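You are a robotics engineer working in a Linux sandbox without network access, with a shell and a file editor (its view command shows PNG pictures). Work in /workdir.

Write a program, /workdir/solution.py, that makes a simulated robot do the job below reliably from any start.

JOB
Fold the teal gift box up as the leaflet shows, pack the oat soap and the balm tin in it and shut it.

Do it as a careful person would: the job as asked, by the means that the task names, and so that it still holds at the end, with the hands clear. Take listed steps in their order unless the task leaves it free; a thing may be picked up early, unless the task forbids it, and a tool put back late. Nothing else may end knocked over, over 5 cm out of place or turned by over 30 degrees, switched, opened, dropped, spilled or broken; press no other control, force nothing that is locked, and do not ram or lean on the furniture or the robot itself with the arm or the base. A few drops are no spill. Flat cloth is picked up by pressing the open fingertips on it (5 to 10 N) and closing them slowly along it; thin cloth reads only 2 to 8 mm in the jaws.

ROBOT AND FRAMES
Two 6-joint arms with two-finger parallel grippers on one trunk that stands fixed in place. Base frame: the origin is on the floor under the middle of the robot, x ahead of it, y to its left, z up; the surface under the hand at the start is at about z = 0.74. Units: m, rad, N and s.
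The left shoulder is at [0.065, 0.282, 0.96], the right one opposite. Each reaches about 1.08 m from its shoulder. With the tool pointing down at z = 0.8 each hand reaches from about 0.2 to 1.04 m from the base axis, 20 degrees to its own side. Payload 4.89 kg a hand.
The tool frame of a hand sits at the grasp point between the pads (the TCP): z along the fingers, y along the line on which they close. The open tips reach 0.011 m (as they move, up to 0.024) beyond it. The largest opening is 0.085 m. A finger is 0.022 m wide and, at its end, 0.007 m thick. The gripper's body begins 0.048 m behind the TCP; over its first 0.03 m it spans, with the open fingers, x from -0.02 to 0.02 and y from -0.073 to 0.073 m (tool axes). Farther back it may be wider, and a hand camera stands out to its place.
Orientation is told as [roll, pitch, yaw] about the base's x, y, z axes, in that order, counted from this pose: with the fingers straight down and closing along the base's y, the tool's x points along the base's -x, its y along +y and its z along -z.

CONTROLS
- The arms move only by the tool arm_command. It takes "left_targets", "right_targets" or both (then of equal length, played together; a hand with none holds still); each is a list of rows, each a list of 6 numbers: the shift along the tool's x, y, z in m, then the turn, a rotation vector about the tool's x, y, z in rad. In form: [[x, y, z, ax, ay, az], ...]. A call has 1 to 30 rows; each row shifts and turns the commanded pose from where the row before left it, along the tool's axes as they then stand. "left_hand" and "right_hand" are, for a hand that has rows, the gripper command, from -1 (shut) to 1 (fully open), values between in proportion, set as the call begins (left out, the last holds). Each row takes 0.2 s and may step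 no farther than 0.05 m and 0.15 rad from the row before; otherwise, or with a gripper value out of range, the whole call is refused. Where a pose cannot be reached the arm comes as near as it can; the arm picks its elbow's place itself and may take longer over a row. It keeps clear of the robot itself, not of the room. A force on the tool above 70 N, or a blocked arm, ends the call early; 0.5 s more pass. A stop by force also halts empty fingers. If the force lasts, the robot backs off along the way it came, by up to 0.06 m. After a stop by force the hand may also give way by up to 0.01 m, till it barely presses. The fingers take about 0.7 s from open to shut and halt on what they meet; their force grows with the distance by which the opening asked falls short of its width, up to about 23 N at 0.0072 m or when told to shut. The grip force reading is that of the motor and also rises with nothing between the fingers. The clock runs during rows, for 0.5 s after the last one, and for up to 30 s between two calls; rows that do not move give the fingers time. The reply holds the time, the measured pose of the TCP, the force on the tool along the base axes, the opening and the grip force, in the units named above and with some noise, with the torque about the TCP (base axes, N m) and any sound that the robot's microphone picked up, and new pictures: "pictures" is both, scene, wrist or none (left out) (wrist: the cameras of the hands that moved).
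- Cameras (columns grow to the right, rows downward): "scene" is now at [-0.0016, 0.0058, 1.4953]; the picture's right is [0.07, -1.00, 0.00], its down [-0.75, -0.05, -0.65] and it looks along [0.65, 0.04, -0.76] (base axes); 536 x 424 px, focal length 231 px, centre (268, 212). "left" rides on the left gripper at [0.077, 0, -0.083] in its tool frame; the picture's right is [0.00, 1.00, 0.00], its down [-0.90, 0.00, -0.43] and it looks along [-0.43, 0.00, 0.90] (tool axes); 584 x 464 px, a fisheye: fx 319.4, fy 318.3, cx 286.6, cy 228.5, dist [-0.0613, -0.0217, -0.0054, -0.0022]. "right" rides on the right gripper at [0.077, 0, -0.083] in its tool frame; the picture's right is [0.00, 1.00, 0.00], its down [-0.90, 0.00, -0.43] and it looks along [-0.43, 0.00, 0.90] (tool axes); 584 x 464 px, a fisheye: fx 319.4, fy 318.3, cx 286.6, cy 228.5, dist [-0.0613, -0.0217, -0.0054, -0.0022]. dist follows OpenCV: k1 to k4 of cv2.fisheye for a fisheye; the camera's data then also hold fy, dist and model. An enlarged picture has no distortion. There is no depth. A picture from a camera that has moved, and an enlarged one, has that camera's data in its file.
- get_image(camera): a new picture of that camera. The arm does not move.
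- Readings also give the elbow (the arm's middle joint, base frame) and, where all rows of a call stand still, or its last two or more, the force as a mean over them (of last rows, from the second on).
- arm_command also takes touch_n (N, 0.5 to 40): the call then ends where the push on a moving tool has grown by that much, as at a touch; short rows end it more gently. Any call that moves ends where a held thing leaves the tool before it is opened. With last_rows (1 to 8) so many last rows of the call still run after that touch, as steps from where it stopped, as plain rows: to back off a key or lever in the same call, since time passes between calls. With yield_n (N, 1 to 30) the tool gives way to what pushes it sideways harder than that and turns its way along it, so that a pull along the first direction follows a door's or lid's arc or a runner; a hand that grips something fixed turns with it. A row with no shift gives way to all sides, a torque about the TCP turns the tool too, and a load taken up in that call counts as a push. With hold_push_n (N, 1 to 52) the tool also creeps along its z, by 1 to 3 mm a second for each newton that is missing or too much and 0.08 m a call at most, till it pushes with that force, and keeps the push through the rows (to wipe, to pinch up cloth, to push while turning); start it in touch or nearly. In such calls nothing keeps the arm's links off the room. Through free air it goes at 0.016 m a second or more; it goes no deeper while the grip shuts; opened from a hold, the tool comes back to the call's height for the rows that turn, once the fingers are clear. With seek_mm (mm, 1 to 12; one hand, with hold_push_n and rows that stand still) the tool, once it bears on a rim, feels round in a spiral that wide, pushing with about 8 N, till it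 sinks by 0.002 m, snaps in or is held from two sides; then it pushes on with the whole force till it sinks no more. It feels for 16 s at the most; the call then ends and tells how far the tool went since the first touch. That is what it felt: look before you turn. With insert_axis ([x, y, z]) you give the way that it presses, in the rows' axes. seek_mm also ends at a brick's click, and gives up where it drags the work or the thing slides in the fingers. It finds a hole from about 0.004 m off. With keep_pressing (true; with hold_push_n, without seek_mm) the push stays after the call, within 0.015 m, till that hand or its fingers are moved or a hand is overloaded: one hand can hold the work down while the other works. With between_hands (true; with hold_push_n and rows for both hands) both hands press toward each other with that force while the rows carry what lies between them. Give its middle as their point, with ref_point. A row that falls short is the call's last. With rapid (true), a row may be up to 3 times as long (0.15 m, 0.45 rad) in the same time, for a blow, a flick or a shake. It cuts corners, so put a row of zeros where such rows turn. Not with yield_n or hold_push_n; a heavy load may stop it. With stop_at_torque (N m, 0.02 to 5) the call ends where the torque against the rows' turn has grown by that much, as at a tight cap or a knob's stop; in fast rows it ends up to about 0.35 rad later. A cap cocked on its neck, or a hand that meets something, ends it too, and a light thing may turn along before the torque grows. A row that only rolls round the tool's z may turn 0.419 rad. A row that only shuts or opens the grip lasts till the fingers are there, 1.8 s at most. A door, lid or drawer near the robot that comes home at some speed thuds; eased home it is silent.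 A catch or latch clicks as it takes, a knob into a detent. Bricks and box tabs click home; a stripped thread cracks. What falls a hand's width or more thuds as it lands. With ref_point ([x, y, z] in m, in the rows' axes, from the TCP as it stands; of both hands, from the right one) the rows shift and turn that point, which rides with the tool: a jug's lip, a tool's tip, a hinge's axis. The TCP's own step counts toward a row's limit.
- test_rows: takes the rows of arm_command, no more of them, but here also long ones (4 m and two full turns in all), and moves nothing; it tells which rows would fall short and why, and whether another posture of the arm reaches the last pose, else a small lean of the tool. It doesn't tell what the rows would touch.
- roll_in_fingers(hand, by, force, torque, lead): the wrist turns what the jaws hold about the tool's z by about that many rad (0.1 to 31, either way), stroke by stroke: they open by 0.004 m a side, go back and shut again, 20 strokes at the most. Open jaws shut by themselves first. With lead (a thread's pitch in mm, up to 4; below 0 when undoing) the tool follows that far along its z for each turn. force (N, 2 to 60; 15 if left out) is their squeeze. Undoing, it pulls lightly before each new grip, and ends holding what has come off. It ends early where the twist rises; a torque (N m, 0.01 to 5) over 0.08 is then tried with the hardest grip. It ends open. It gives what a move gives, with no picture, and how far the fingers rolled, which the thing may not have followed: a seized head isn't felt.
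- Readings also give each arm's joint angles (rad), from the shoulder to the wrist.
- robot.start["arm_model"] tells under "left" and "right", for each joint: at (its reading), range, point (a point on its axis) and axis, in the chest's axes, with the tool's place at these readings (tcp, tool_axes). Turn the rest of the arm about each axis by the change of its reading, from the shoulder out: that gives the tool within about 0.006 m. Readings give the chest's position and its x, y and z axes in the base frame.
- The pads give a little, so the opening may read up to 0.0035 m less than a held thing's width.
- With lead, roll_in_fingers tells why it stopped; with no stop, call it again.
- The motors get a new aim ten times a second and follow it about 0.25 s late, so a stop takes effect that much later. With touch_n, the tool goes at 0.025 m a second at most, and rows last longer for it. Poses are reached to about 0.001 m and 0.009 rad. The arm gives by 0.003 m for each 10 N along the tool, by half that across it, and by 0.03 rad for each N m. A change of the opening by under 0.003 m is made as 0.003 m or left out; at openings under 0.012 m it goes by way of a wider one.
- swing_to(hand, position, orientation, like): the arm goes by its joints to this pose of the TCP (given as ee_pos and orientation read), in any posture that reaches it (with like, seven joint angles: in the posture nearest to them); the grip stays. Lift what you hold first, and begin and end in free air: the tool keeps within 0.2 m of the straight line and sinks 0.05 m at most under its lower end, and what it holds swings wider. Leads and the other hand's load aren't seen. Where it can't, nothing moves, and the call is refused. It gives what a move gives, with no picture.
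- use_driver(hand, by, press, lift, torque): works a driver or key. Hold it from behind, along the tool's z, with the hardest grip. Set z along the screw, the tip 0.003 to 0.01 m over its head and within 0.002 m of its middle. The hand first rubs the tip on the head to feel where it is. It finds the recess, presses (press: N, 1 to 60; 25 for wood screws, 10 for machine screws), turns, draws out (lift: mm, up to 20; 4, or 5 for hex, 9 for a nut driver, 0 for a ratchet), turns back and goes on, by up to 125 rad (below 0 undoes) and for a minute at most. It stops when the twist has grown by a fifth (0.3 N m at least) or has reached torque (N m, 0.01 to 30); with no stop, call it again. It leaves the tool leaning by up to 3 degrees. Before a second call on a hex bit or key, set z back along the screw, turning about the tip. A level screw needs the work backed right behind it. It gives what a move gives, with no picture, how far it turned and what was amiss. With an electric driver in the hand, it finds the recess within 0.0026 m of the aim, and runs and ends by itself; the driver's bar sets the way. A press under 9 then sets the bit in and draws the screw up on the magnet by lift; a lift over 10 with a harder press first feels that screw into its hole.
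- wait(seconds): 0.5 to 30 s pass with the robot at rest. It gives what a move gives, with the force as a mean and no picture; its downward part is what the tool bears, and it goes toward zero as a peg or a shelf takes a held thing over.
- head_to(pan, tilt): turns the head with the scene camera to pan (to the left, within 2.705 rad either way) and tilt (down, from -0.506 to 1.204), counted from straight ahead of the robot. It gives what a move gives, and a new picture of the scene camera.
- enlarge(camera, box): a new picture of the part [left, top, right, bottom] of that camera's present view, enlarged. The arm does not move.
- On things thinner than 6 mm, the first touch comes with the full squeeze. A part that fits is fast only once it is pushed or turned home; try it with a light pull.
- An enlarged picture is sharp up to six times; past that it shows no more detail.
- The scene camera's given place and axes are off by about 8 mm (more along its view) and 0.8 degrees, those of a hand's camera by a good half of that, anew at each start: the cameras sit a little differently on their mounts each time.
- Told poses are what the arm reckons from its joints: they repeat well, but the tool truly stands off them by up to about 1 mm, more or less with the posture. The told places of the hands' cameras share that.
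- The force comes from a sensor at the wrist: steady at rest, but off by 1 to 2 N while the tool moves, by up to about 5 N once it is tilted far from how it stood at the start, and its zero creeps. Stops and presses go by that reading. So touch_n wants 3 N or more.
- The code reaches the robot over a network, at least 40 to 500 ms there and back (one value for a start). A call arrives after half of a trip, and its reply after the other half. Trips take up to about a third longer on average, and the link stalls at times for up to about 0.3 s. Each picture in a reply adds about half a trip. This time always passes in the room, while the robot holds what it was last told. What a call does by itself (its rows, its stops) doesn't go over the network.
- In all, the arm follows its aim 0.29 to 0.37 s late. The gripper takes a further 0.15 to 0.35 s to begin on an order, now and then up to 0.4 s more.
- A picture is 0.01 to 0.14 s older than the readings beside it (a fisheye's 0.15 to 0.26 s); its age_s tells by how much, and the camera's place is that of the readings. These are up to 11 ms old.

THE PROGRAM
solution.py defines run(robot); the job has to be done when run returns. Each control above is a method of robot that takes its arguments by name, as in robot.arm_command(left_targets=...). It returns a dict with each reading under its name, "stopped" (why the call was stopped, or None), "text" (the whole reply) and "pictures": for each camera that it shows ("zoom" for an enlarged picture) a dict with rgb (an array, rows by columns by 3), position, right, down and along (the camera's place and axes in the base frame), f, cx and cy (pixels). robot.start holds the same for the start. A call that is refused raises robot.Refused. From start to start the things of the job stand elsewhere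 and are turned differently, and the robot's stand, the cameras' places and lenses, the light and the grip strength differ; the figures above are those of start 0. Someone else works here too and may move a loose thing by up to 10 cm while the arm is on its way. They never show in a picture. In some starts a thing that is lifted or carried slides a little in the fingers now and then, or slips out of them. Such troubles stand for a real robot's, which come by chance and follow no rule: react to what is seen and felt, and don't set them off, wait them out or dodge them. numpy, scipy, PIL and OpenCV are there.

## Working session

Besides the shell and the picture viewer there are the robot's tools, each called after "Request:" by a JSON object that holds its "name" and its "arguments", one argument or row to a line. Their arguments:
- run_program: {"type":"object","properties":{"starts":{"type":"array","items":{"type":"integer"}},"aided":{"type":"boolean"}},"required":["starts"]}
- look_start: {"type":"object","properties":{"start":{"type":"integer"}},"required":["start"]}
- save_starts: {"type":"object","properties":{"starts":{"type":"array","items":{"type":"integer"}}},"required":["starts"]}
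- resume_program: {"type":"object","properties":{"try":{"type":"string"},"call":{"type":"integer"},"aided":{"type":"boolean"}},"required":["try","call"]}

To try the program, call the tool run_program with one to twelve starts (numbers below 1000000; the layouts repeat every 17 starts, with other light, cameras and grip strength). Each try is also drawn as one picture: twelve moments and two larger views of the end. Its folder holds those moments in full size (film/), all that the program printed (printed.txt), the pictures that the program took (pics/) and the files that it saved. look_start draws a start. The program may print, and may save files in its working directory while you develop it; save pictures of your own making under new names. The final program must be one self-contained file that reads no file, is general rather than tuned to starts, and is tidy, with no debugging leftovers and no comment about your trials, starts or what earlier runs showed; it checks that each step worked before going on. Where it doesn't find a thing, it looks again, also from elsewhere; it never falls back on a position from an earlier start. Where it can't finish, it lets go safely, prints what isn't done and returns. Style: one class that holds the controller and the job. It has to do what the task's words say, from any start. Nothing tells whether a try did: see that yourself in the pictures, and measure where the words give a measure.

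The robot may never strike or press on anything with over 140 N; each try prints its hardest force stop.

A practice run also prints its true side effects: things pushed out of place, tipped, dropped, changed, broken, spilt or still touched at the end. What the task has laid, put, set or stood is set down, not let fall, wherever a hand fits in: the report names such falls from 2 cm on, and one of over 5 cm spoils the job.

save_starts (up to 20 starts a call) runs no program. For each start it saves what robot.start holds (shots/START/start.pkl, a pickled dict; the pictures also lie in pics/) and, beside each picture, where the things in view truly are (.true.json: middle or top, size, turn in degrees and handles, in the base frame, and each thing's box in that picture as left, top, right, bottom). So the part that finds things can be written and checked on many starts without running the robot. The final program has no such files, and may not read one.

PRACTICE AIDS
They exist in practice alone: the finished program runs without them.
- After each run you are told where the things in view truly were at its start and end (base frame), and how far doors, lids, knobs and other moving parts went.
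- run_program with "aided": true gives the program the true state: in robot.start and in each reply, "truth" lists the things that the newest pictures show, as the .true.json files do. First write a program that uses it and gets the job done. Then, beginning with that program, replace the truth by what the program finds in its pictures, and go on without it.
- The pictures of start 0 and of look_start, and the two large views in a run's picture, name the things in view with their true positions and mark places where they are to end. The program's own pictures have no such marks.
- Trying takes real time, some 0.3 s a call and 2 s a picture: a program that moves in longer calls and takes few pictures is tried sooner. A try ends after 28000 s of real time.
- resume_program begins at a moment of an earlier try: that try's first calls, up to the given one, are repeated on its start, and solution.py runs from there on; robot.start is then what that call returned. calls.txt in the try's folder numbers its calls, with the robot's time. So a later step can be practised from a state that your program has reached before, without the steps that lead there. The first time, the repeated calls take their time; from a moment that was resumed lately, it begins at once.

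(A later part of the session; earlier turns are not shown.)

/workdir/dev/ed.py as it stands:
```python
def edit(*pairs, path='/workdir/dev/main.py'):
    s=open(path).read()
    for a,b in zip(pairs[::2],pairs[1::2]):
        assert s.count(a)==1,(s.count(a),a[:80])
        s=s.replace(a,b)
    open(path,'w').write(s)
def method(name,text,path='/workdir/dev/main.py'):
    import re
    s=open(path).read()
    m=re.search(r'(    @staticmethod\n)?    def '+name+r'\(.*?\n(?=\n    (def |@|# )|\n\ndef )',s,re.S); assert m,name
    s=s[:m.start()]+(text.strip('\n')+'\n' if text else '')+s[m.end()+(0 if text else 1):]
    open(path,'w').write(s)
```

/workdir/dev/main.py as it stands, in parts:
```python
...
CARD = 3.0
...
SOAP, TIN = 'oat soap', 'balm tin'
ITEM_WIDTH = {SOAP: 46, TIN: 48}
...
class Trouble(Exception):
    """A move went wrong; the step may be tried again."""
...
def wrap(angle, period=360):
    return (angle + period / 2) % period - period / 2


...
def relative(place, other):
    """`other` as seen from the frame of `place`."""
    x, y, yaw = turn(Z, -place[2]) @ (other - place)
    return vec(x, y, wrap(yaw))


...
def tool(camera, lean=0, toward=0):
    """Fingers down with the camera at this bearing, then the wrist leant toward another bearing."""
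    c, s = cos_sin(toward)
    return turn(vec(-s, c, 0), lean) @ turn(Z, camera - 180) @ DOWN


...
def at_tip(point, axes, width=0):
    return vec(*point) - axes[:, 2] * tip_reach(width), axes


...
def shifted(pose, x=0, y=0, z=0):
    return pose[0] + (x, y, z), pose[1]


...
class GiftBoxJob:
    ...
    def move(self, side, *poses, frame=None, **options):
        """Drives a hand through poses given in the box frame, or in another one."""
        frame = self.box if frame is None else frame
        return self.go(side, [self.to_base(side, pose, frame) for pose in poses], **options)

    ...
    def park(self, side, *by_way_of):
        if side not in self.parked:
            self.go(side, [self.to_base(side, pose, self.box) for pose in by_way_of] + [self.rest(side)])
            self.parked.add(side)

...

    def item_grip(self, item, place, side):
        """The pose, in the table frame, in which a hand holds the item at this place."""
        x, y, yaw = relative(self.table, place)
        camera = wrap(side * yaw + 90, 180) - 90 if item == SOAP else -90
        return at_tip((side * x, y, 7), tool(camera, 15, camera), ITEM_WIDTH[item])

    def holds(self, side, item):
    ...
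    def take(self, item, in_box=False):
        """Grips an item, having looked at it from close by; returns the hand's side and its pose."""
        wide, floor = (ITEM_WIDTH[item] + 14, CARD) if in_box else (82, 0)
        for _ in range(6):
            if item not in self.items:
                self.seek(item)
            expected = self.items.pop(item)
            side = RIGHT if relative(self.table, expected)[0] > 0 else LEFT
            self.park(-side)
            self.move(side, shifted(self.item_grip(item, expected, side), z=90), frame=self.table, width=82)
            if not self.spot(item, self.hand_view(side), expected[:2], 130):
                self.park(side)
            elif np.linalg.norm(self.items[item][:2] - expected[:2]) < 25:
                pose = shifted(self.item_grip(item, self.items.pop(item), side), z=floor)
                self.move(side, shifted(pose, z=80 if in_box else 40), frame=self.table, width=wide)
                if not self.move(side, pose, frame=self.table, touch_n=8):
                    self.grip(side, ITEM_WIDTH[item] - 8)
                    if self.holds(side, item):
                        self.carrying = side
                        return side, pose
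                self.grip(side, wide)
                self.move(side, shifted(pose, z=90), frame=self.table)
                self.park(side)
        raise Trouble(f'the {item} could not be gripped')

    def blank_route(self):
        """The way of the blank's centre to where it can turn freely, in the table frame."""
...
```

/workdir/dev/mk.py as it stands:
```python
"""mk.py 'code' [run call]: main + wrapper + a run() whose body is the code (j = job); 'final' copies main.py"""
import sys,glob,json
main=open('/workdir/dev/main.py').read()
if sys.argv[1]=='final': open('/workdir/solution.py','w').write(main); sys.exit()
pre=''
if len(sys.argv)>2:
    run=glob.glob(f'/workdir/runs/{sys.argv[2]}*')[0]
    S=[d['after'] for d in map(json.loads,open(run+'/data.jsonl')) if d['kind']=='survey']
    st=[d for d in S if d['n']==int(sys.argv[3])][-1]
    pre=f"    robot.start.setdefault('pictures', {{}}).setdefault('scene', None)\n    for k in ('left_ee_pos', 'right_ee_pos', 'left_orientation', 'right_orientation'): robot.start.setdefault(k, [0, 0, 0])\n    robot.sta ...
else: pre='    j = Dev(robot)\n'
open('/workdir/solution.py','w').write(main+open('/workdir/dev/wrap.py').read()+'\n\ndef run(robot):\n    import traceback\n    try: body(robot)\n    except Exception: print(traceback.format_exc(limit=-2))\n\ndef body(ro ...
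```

```bash
cd /workdir/dev; cat > /tmp/e1.py <<'EOF'
import sys; sys.path.insert(0,'/workdir/dev')
from ed import *
edit('''    def item_grip(self, item, place, side):
        """The pose, in the table frame, in which a hand holds the item at this place."""
        x, y, yaw = relative(self.table, place)
        camera = wrap(side * yaw + 90, 180) - 90 if item == SOAP else -90
        return at_tip((side * x, y, 7), tool(camera, 15, camera), ITEM_WIDTH[item])
''','''    def item_grip(self, item, place, side, camera):
        """The pose, in the table frame, in which a hand holds the item; the soap decides the camera's bearing."""
        x, y, yaw = relative(self.table, place)
        if item == SOAP:
            camera = wrap(side * yaw + 90, 180) - 90
        return at_tip((side * x, y, 7), tool(camera, 15, camera), ITEM_WIDTH[item])
''',
'''        wide, floor = (ITEM_WIDTH[item] + 14, CARD) if in_box else (82, 0)
        for _ in range(6):
''','''        narrow = ITEM_WIDTH[item] + 14
        wide, floor = (narrow, CARD) if in_box else (82, 0)
        camera = -90
        for _ in range(6):
''',
'''shifted(self.item_grip(item, expected, side), z=90)''','''shifted(self.item_grip(item, expected, side, camera), z=90)''',
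'''shifted(self.item_grip(item, self.items.pop(item), side), z=floor)''','''shifted(self.item_grip(item, self.items.pop(item), side, camera), z=floor)''',
'''                self.move(side, shifted(pose, z=90), frame=self.table)
                self.park(side)
        raise Trouble(f'the {item} could not be gripped')''','''                self.move(side, shifted(pose, z=90), frame=self.table)
                self.park(side)
                if not in_box:
                    wide, camera = narrow, -90 - camera  # something may be in the hand's way
        raise Trouble(f'the {item} could not be gripped')''')
EOF
python3 /tmp/e1.py; cat wrap.py; ls ../runs | tail -12; grep -n "Trying\|inject\|fault\|FAULT" ../runs/053*73*/printed.txt | head -20
```

```text
# ---------------- dev wrapper
import json, sys, time, linecache
def _f(v, n=0): return '(' + ','.join(f'{x:.{n}f}' for x in v) + ')'
def _short(n):
    m = {'front wall': 'FW', 'back wall': 'BW', 'flap': 'TF', 'lid': 'lid', 'base': 'base'}
    if n in m: return m[n]
    a = n.split(); return a[0][0].upper() + ('LW' if a[1] == 'wing' else (a[1][0] + a[2][0]).upper())
class Dev(GiftBoxJob):
    TRUST = False; FAULTS = []; SETS = {}; SHIFTS = []; FILM = (); FULL = False
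    def __init__(s, robot):
        s.n = 0; s.truth = {}; s.seen = set(); s.out = open('log.txt', 'w'); s.data = open('data.jsonl', 'w'); s.said = set()
        super().__init__(robot); s.note(robot.start)
    def log(s, *a): print(f'[{s.n} {s.reading["clock"]:.0f}s]', *a, file=s.out, flush=True)
    def note(s, r):
        if r.get('truth'):
            s.seen = {t['name'] for t in r['truth']}; s.truth.update({t['name']: t for t in r['truth']})
        for k, v in r.items():
            if not k.startswith(('left', 'right', 'chest', 'head', 'truth', 'text', 'pictures', 'clock', 'stopped', 'arm_model', 'hardest', 'stops so', 'taken')) and 'times;' not in k:
                s.log('!', k, str(v)[:100])
    def call(s, control, **k):
        s.n += 1; r = super().call(control, **k); s.note(r); return r
    def drive(s, paths, *a, **k):
        fr = sys._getframe(1)
        while fr.f_code.co_name in ('move', 'park', 'grip', 'go', 'approach', 'drive'): fr = fr.f_back
        src = linecache.getline(fr.f_code.co_filename, fr.f_lineno); act = None
        for f in s.FAULTS:
            if f[0] in src and sys._getframe(1).f_code.co_name != 'drive':
                f[1] -= 1
                if f[1] == 0: act = f[2]; s.log('FAULT', f)
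        try:
            if act == 'skip': return False
            if act and act.startswith('drop'):
                side, = paths; super().drive({side: paths[side][:int(act[4])]}, *a, **k); super().drive({side: [s.aim[side]] * 4}, width=62); super().drive({side: [s.aim[side]] * 4}, width=40); raise Trouble('injected drop')
            r = super().drive(paths, *a, **k)
            if act == 'abort': raise Trouble('injected')
            return r
        finally:
            for side, poses in paths.items():
                p, R = s.measured(side); fm = s.box if s.box is not None else s.table; B = turn(Z, fm[2])
                s.log(f'{fr.f_code.co_name}:{fr.f_lineno}', HAND[side][0].upper(), _f(B.T @ (p - vec(*fm[:2], s.height))), 'err', _f(B.T @ (p - poses[-1][0]), 1), 'F', _f(B.T @ vec(*s.reading[HAND[side] + '_contact_force'])), f'w{s.opening(side):.1f}', str(s.reading['stopped'] or '')[:90])
            if fr.f_code.co_name in s.FILM:
                s.box_view(); s.log('   film', s.true_text())
    def true_state(s):
        b = s.truth.get('teal gift box')
        if not b: return None
        place = vec(b['centre'][0] * 1000, b['centre'][1] * 1000, b['yaw'])
        for k in ('inner wall', 'outer wall'):
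            l, r = (f'teal gift box {h} {k}' for h in ('left', 'right'))
            if l in s.seen and r in s.seen and (k == 'outer wall' or abs(s.truth[l]['now']) + abs(s.truth[r]['now']) < 2):
                v = vec(*s.truth[r]['pivot']) - s.truth[l]['pivot']; place[2] = np.degrees(np.arctan2(v[1], v[0])); break
        folds = {}
        for n in PANELS:
            t = 'teal gift box ' + n.replace('wing', 'lid wing').replace('flap', 'tuck flap')
            if t in s.seen: folds[n] = s.truth[t]['now']
        return place, folds
    def true_text(s):
        t = s.true_state()
        return '' if not t else _f(relative(s.box, t[0]), 1) + f" t{s.truth['teal gift box']['tilt']} " + ' '.join(f'{_short(n)}={a:.0f}' for n, a in t[1].items() if abs(a) > 2.5)
    def state(s):
        return dict(n=s.n, box=s.box.tolist(), folds=s.folds, table=s.table.tolist(), height=s.height, err={k: v.tolist() for k, v in s.camera_error.items()},
                    items={k: v.tolist() for k, v in s.items.items()}, aim={k: [v[0].tolist(), v[1].tolist()] for k, v in s.aim.items()}, parked=list(s.parked),
                    scene={k: np.array(v).tolist() for k, v in s.scene.items() if k != 'rgb'})
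    def restore(s, d):
        s.n = d['n']; s.box = vec(*d['box']); s.folds = d['folds']; s.table = vec(*d['table']); s.height = d['height']; s.camera_error = {k: vec(*v) for k, v in d['err'].items()}
        s.items = {k: vec(*v) for k, v in d['items'].items()}; s.aim = {int(k): (vec(*v[0]), np.array(v[1])) for k, v in d['aim'].items()}; s.parked = set(d['parked'])
        s.scene = dict(d['scene'], rgb=np.zeros((424, 536, 3)))
    def survey(s, *creases):
        before = s.state(); t0 = time.process_time()
        try: super().survey(*creases)
        except Unfinished:
            s.log('SURVEY FAILED')
            if not (s.TRUST and s.true_state()): raise
        finally:
            t = s.true_state()
            text = ' '.join(f'{_short(n)}={a:.0f}' + (f'/{t[1][n]:.0f}' if t and n in t[1] else '') for n, a in s.folds.items() if a or t and abs(t[1].get(n, 0)) > 4)
            s.log('SURVEY', _f(relative(s.table, s.box), 1), _f(relative(t[0], s.box), 1) if t else '', text, f'agree {s.last_agreement:.0f} cpu {time.process_time() - t0:.1f}')
            if s.TRUST and t and s.camera_error['scene'].any():
                d = relative(t[0], s.box)
                if np.hypot(*d[:2]) > 3 or abs(d[2]) > 1.2: s.box = t[0]
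                s.folds.update({n: (a if abs(a) > 6 else 0.0) for n, a in t[1].items() if abs(a - s.folds[n]) > 4})
            print(json.dumps(dict(kind='survey', before=before, creases=creases, after=s.state(), true=t and [t[0].tolist(), t[1]])), file=s.data, flush=True)
    last_agreement = 0; agreements = []
    def agreement(s, shot, reach=3):
        a = super().agreement(shot, reach)
        if reach == 3: s.last_agreement = a; s.agreements.append(a)
        return a
    def best_match(s, *a):
        r = super().best_match(*a); s.score = r[0]; return r
    def spot(s, item, shot, centre, reach, **k):
        ok = super().spot(item, shot, centre, reach, **k); t = s.truth.get(item) if item in s.seen else None
        tp = t and vec(t['centre'][0] * 1000, t['centre'][1] * 1000, t['yaw'])
        s.log('SPOT', item, shot['camera'], f'{s.score:.2f}', _f(s.items[item]) if ok else '-', 'err ' + _f((s.items[item] - tp)[:2], 1) + f' {wrap(s.items[item][2] - tp[2], 180):.0f}' if ok and t else '')
        print(json.dumps(dict(kind='spot', n=s.n, item=item, camera=shot['camera'], centre=list(centre), reach=reach, height=s.height, table=s.table.tolist(), err=s.camera_error[shot['camera']].tolist(), true=t and tp.tolist())), file=s.data, flush=True)
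        return ok
    def feel_table(s):
        super().feel_table(); s.FAULTS, s.SHIFTS = s.SETS.get(round(s.table[0], -1), ([], [])); s.log('TABLE', _f(s.table, 1), f'{s.height:.1f}')
    def calibrate(s):
        try: super().calibrate()
        finally: s.log('CALIB', _f(s.agreements[-5:]), *(k + _f(v, 1) for k, v in s.camera_error.items()), s.true_text())
    def recover(s, trouble):
        s.log('TROUBLE', trouble); super().recover(trouble)
    def attempt(s, what, act, done, *creases, **k):
        def shifted_act():
            for f in list(s.SHIFTS):
                if f[0] in what: s.SHIFTS.remove(f); s.box = s.box + f[1]; s.log('FAULT', f)
            act()
        super().attempt(what, shifted_act, done, *creases, **k)
049_start46
049_start47
049_start48
049_start49
050_start51
050_start53
050_start56
051_start56
052_start56
053_start68
053_start70
053_start73
1:Trying again: injected
2:Trying again: injected drop
3:Trying again: the balm tin could not be gripped
4:Trying again: the balm tin could not be gripped
5:Trying again: the balm tin could not be gripped
```

```bash
cd /workdir/dev; grep -n "SURVEY\|FAULT\|TROUBLE" ../runs/053_start73/log.txt | tail -12; tail -12 ../solution.py; grep -n "injected drop" -A22 ../runs/053_start73/log.txt | cut -c1-170
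```

```text
222:[262 653s] SURVEY (-6.5,75.8,2.9) (-1.1,-0.1,0.7) FW=89 BW=88 RFE=87/88 RBE=85/85 ROW=52/50 RWT=38/56 RIW=43/26 LFE=87/90 LBE=91/90 LOW=89/90 LWT=92/81 LIW=94/98 agree 272 cpu 5.1
241:[284 708s] SURVEY (-7.2,77.2,3.8) (-0.9,-0.7,0.7) FW=90 BW=89 RFE=83/90 RBE=87/90 ROW=89/90 RWT=97/81 RIW=93/99 LFE=88/90 LBE=94/90 LOW=89/90 LWT=89/81 LIW=97/98 agree 257 cpu 4.9
257:[303 748s] SURVEY (-8.4,77.2,3.7) (-1.1,-0.7,0.9) FW=90 BW=89 RFE=83/90 RBE=84/90 ROW=89/90 RWT=96/81 RIW=94/99 LFE=88/90 LBE=100/90 LOW=89/90 LWT=87/81 LIW=99/98 agree 241 cpu 0.2
267:[315 766s] FAULT ['else over_wall', 0, 'drop1']
269:[318 773s] TROUBLE injected drop
274:[323 784s] SURVEY (-8.5,77.2,3.7) (-1.2,-0.7,0.9) FW=91 BW=89 RFE=95/90 RBE=86/90 ROW=89/90 RWT=95/81 RIW=95/99 LFE=88/90 LBE=100/90 LOW=89/90 LWT=85/81 LIW=100/98 agree 250 cpu 0.2
355:[421 950s] TROUBLE the balm tin could not be gripped
356:[422 950s] SURVEY (-8.7,77.2,3.7) (-0.4,-0.7,0.9) FW=91 BW=89 RFE=96/90 RBE=86/90 ROW=89/90 RWT=94/81 RIW=96/98 LFE=88/90 LBE=100/90 LOW=89/90 LWT=84/81 LIW=102/98 agree 261 cpu 0.2
437:[520 1114s] TROUBLE the balm tin could not be gripped
438:[521 1114s] SURVEY (-9.3,77.1,3.6) (-0.9,-0.8,1.1) FW=91 BW=89 RFE=97/90 RBE=86/90 ROW=89/90 RWT=93/81 RIW=97/98 LFE=87/90 LBE=99/90 LOW=89/90 LWT=83/81 LIW=102/98 agree 256 cpu 0.2
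519:[619 1283s] TROUBLE the balm tin could not be gripped
520:[620 1283s] SURVEY (-10.0,77.0,3.4) (-0.6,-1.0,0.9) FW=91 BW=89 RFE=97/90 RBE=87/90 ROW=89/90 RWT=92/81 RIW=98/98 LFE=88/90 LBE=100/90 LOW=89/90 LWT=83/81 LIW=103/98 agree 255 cpu 0.2

def run(robot):
    import traceback
    try: body(robot)
    except Exception: print(traceback.format_exc(limit=-2))

def body(robot):
    j = Dev(robot)
    j.SETS={480:([['raising(75',1,'abort'],['*over, *rolling',2,'abort'],['*poses, step=12',1,'abort'],['else over_wall',1,'drop2']],[]),
     530:([['astride(0, 44, 30)',2,'abort'],['else over_wall',2,'drop1'],['grip(RIGHT, 0)',1,'abort']],[]),
     580:([['raising(*stage)',1,'abort'],['else over_wall',2,'drop2']],[('soap',(20,-35,0)),('lid',(-15,35,6)),('left wing',(10,12,0))])}
    j.run()
269:[318 773s] TROUBLE injected drop
270-[319 777s] withdraw:339 R (170,-35,43) err (0.4,0.2,25.4) F (-1,-1,0) w39.9 stopped in row 3 (right hand): the force on the tool changed by as much as was asked; the 
271-[320 779s] withdraw:342 R (170,-35,43) err (0.0,0.0,0.0) F (-0,-1,-0) w51.9 
272-[321 782s] withdraw:345 R (170,-54,200) err (-0.4,-1.1,0.2) F (0,-1,-1) w51.9 
273-[322 784s] withdraw:346 R (315,-68,200) err (0.3,-0.6,0.4) F (0,-0,0) w51.9 
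274-[323 784s] SURVEY (-8.5,77.2,3.7) (-1.2,-0.7,0.9) FW=91 BW=89 RFE=95/90 RBE=86/90 ROW=89/90 RWT=95/81 RIW=95/99 LFE=88/90 LBE=100/90 LOW=89/90 LWT=85/81 LIW=100/98 ag
275-[324 784s] SPOT balm tin scene 0.00 - 
276-[325 784s] SPOT balm tin scene 0.00 - 
277-[326 788s] seek:597 L (-313,143,289) err (-0.5,0.1,-0.5) F (0,-0,-1) w85.2 
278-[328 790s] SPOT balm tin left 0.00 - 
279-[329 793s] seek:599 L (-304,-28,200) err (-0.2,-0.8,-0.2) F (0,0,0) w85.2 
280-[330 795s] seek:597 R (345,101,289) err (-0.4,-0.1,-0.8) F (0,0,-1) w85.2 
281-[332 796s] SPOT balm tin right 0.94 (585,-155,0) err (-2.1,0.6) 8
282-[333 799s] seek:599 R (315,-68,201) err (0.2,-0.1,0.6) F (0,-0,1) w85.2 
283-[334 801s] take:688 R (162,-38,116) err (0.3,-0.2,-1.0) F (-0,-1,-0) w81.9 
284-[336 803s] SPOT balm tin right 0.92 (589,-154,0) err (1.9,1.6) 8
285-[337 805s] take:693 R (160,-35,68) err (-0.2,-0.5,0.3) F (0,-1,-0) w81.9 
286-[338 808s] take:694 R (161,-34,37) err (-0.1,0.3,9.3) F (1,-0,1) w81.9 stopped in row 1 (right hand): the force on the tool changed by as much as was asked; the 
287-[339 809s] take:699 R (161,-34,38) err (0.1,-0.2,0.8) F (1,-0,0) w81.9 
288-[340 811s] take:700 R (160,-34,117) err (-0.3,-0.1,-0.0) F (-0,-1,-1) w81.9 
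289-[341 813s] take:701 R (314,-68,202) err (-1.1,-0.3,1.8) F (-0,-0,-1) w81.9 
290-[342 815s] seek:597 L (-313,143,290) err (-0.4,-0.1,0.3) F (0,0,0) w85.2 
291-[344 817s] SPOT balm tin left 0.00 - 
```

```bash
cd /workdir/dev; python3 mk.py "j.attempt('packing the tin', lambda: j.pack(TIN), lambda: j.is_packed(TIN)); j.shut_box()" 053_start73 323; tail -5 ../solution.py | cut -c1-150
```

```text
    robot.start.setdefault('pictures', {}).setdefault('scene', None)
    for k in ('left_ee_pos', 'right_ee_pos', 'left_orientation', 'right_orientation'): robot.start.setdefault(k, [0, 0, 0])
    robot.start.setdefault('clock', 0)
    j = Dev(robot); j.restore({'n': 323, 'box': [607.1967143668627, 8.165394544877906, 273.6873323916157], 'folds': {'base': 0.0, 'front wall': 90.550
    j.attempt('packing the tin', lambda: j.pack(TIN), lambda: j.is_packed(TIN)); j.shut_box()
```

Request:
{"name": "resume_program", "arguments": {
  "try": "053_start73",
  "call": 323,
  "aided": true
}}

```text
start 73: the program ran to its end; ended at 1056 s after 110 calls; force stops 0; side effects: none; picture: runs/054_start73/film.png
truly, at the start (base frame, m): teal gift box middle [0.708, 0.06, 0.741], turned -96.0 degrees; oat soap middle [0.799, 0.409, 0.749], turned -53.0 degrees; teal gift box inside top [0.712, 0.06, 0.743], turned -96.0 degrees; balm tin middle [0.663, -0.238, 0.749], turned -10.0 degrees; teal gift box left inner wall middle [0.728, 0.253, 0.741], turned to 0.0 degrees (shut 90.0, open 0.0); teal gift box left front ear middle [0.636, 0.182, 0.741], turned to -0.0 degrees (shut 90.0, open 0.0); teal gift box left wall top middle [0.724, 0.219, 0.741], turned to 0.0 degrees (shut 90.0, open 0.0); teal gift box left outer wall middle [0.721, 0.184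, 0.741], turned to -0.0 degrees (shut 90.0, open 0.0); teal gift box right inner wall middle [0.688, -0.133, 0.741], turned to 0.0 degrees (shut 90.0, open 0.0); teal gift box right wall top middle [0.692, -0.099, 0.741], turned to 0.0 degrees (shut 90.0, open 0.0); teal gift box right front ear middle [0.613, -0.045, 0.741], turned to -0.0 degrees (shut 90.0, open 0.0); teal gift box right outer wall middle [0.695, -0.064, 0.741], turned to -0.0 degrees (shut 90.0, open 0.0); teal gift box left back ear middle [0.803, 0.165, 0.741], turned to 0.0 degrees (shut 90.0, open 0.0); teal gift box front wall middle [0.623, 0.069, 0.741], turned to 0.0 degrees (shut 90.0, open 0.0); teal gift box right back ear middle [0.78, -0.062, 0.741], turned to 0.0 degrees (shut 90.0, open 0.0); teal gift box back wall middle [0.793, 0.051, 0.741], turned to -0.0 degrees (shut 90.0, open 0.0)
truly, at the end (base frame, m): teal gift box middle [0.603, 0.0, 0.741], turned -86.0 degrees; oat soap middle [0.605, 0.043, 0.752], turned 0.0 degrees; teal gift box inside top [0.607, 0.001, 0.743], turned -86.0 degrees; balm tin middle [0.607, -0.024, 0.752], turned -96.0 degrees; teal gift box left wall top middle [0.596, 0.09, 0.805], turned to 81.1 degrees (shut 90.0, open 0.0); teal gift box right wall top middle [0.61, -0.09, 0.805], turned to 80.7 degrees (shut 90.0, open 0.0); teal gift box left outer wall middle [0.596, 0.094, 0.773], turned to 89.6 degrees (shut 90.0, open 0.0); teal gift box right front ear middle [0.579, -0.092, 0.772], turned to 89.5 degrees (shut 90.0, open 0.0); teal gift box left front ear middle [0.566, 0.088, 0.772], turned to 89.5 degrees (shut 90.0, open 0.0); teal gift box right outer wall middle [0.61, -0.093, 0.773], turned to 89.6 degrees (shut 90.0, open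 0.0); teal gift box left inner wall middle [0.597, 0.087, 0.775], turned to 98.2 degrees (shut 90.0, open 0.0); teal gift box left lid wing middle [0.598, 0.083, 0.779], turned to 89.1 degrees (shut 90.0, open 0.0); teal gift box right inner wall middle [0.609, -0.086, 0.775], turned to 98.5 degrees (shut 90.0, open 0.0); teal gift box right lid wing middle [0.61, -0.082, 0.779], turned to 89.1 degrees (shut 90.0, open 0.0); teal gift box lid middle [0.603, 0.0, 0.803], turned to 90.9 degrees (shut 90.0, open 0.0); teal gift box front wall middle [0.549, -0.004, 0.773], turned to 89.2 degrees (shut 90.0, open 0.0)
truly, parts that move: teal gift box left inner wall turns from 90 (shut) to 0 (open) degrees: 0 at the start, 0 to 103.6 on the way, 98.2 at the end; teal gift box left front ear turns from 90 (shut) to 0 (open) degrees: -0 at the start, -19.9 to 146.8 on the way, 89.5 at the end; teal gift box left wall top turns from 90 (shut) to 0 (open) degrees: 0 at the start, -0.1 to 98.8 on the way, 81.1 at the end; teal gift box left outer wall turns from 90 (shut) to 0 (open) degrees: -0 at the start, -0 to 90.5 on the way, 89.6 at the end; teal gift box right inner wall turns from 90 (shut) to 0 (open) degrees: 0 at the start, 0 to 104.1 on the way, 98.5 at the end; teal gift box right wall top turns from 90 (shut) to 0 (open) degrees: 0 at the start, -0.1 to 99.5 on the way, 80.7 at the end; teal gift box right front ear turns from 90 (shut) to 0 (open) degrees: -0 at the start, -19.9 to 147.1 on the way, 89.5 at the end; teal gift box right outer wall turns from 90 (shut) to 0 (open) degrees: -0 at the start, -0.4 to 90.4 on the way, 89.6 at the end
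```

```bash
cd /workdir/dev; grep -n "take:\|TROUBLE\|SURVEY\|pack:" ../runs/054_start73/log.txt | cut -c1-150 | head -30; python3 mk.py final; python3 -m pyflakes ../solution.py 2>&1 | head; awk 'length>130' ../solution.py | wc -l
```

```text
8:[333 800s] take:691 R (161,-38,116) err (-0.0,-0.0,-1.0) F (-0,-1,-0) w81.9 
10:[336 804s] take:696 R (161,-34,67) err (0.3,-0.1,-0.0) F (-0,-1,-0) w81.9 
11:[337 807s] take:697 R (161,-33,37) err (0.4,1.0,9.1) F (1,-1,0) w81.9 stopped in row 1 (right hand): the force on the tool changed by as much as wa
12:[338 808s] take:702 R (161,-33,37) err (0.1,-0.1,0.3) F (1,-1,0) w81.9 
13:[339 810s] take:703 R (160,-34,117) err (-0.7,-0.1,-0.4) F (0,-1,-1) w81.9 
14:[340 812s] take:704 R (313,-68,202) err (-1.7,-0.5,1.7) F (-0,-0,0) w81.9 
21:[349 828s] take:691 R (167,-33,118) err (-0.6,-0.3,0.1) F (1,0,-1) w81.9 
23:[352 832s] take:696 R (165,-31,67) err (0.1,-0.1,-0.3) F (0,-0,-1) w62.1 
24:[353 835s] take:697 R (164,-31,27) err (-0.1,-0.4,-0.1) F (0,-1,-1) w62.1 
25:[354 837s] take:698 R (164,-31,28) err (-0.1,-0.5,0.1) F (1,-0,-1) w47.1 
26:[355 838s] pack:1034 R (164,-31,36) err (-0.1,-0.5,-0.3) F (0,-1,-1) w47.1 
27:[356 842s] pack:1037 R (210,-36,37) err (0.2,-0.2,0.2) F (-1,-0,-1) w47.1 
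28:[359 848s] pack:1039 R (23,0,47) err (-0.2,-0.3,-0.0) F (0,-1,-1) w47.1 
29:[360 849s] pack:1040 R (23,1,33) err (-0.1,0.1,1.1) F (0,-1,2) w47.1 
30:[361 852s] pack:1042 R (23,0,33) err (-0.0,-0.1,0.2) F (-0,-0,0) w54.0 
31:[362 853s] pack:1043 R (23,0,33) err (-0.0,-0.1,0.2) F (-1,-0,0) w54.0 
32:[363 854s] pack:1045 R (27,0,33) err (-0.1,-0.0,0.4) F (-0,-1,-1) w54.0 
33:[364 856s] pack:1046 R (25,-27,131) err (0.3,0.0,0.4) F (0,-1,-1) w54.0 
34:[365 859s] pack:1047 R (315,-68,200) err (-0.0,-0.7,0.1) F (-0,0,-0) w54.0 
35:[366 859s] SURVEY (-8.5,77.2,3.7) (-1.2,-0.7,0.9) FW=91 BW=89 RFE=97/90 RBE=85/90 ROW=89/90 RWT=94/81 RIW=96/99 LFE=87/90 LBE=100/90 LOW=89/90 LWT=
50:[385 914s] SURVEY (-1.5,75.1,1.5) (-0.2,-0.9,1.2) FW=90 BW=88 RFE=96/90 RBE=88/90 ROW=89/90 RWT=92/81 RIW=97/98 RLW=93/88 LFE=95/90 LBE=100/90 LOW=
62:[401 966s] SURVEY (-2.4,74.2,2.5) (-1.1,-0.8,0.9) FW=90 BW=88 RFE=96/90 RBE=87/90 ROW=89/90 RWT=91/81 RIW=99/98 RLW=94/88 LFE=96/90 LBE=99/90 LOW=8
75:[418 1012s] SURVEY (-1.6,78.6,3.1) (-0.3,-0.4,0.9) FW=91 BW=90 TF=48 RFE=99/90 RBE=85/90 ROW=89/90 RWT=89/81 RIW=100/98 RLW=94/88 LFE=95/90 LBE=98/
86:[433 1055s] SURVEY (-0.7,74.9,4.9) (-0.2,1.9,0.6) FW=92 BW=90 lid=94 TF=91 RFE=101/90 RBE=84/90 ROW=89/90 RWT=93/81 RIW=99/98 RLW=95/89 LFE=94/90 L
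python3.13: No module named pyflakes
2
```

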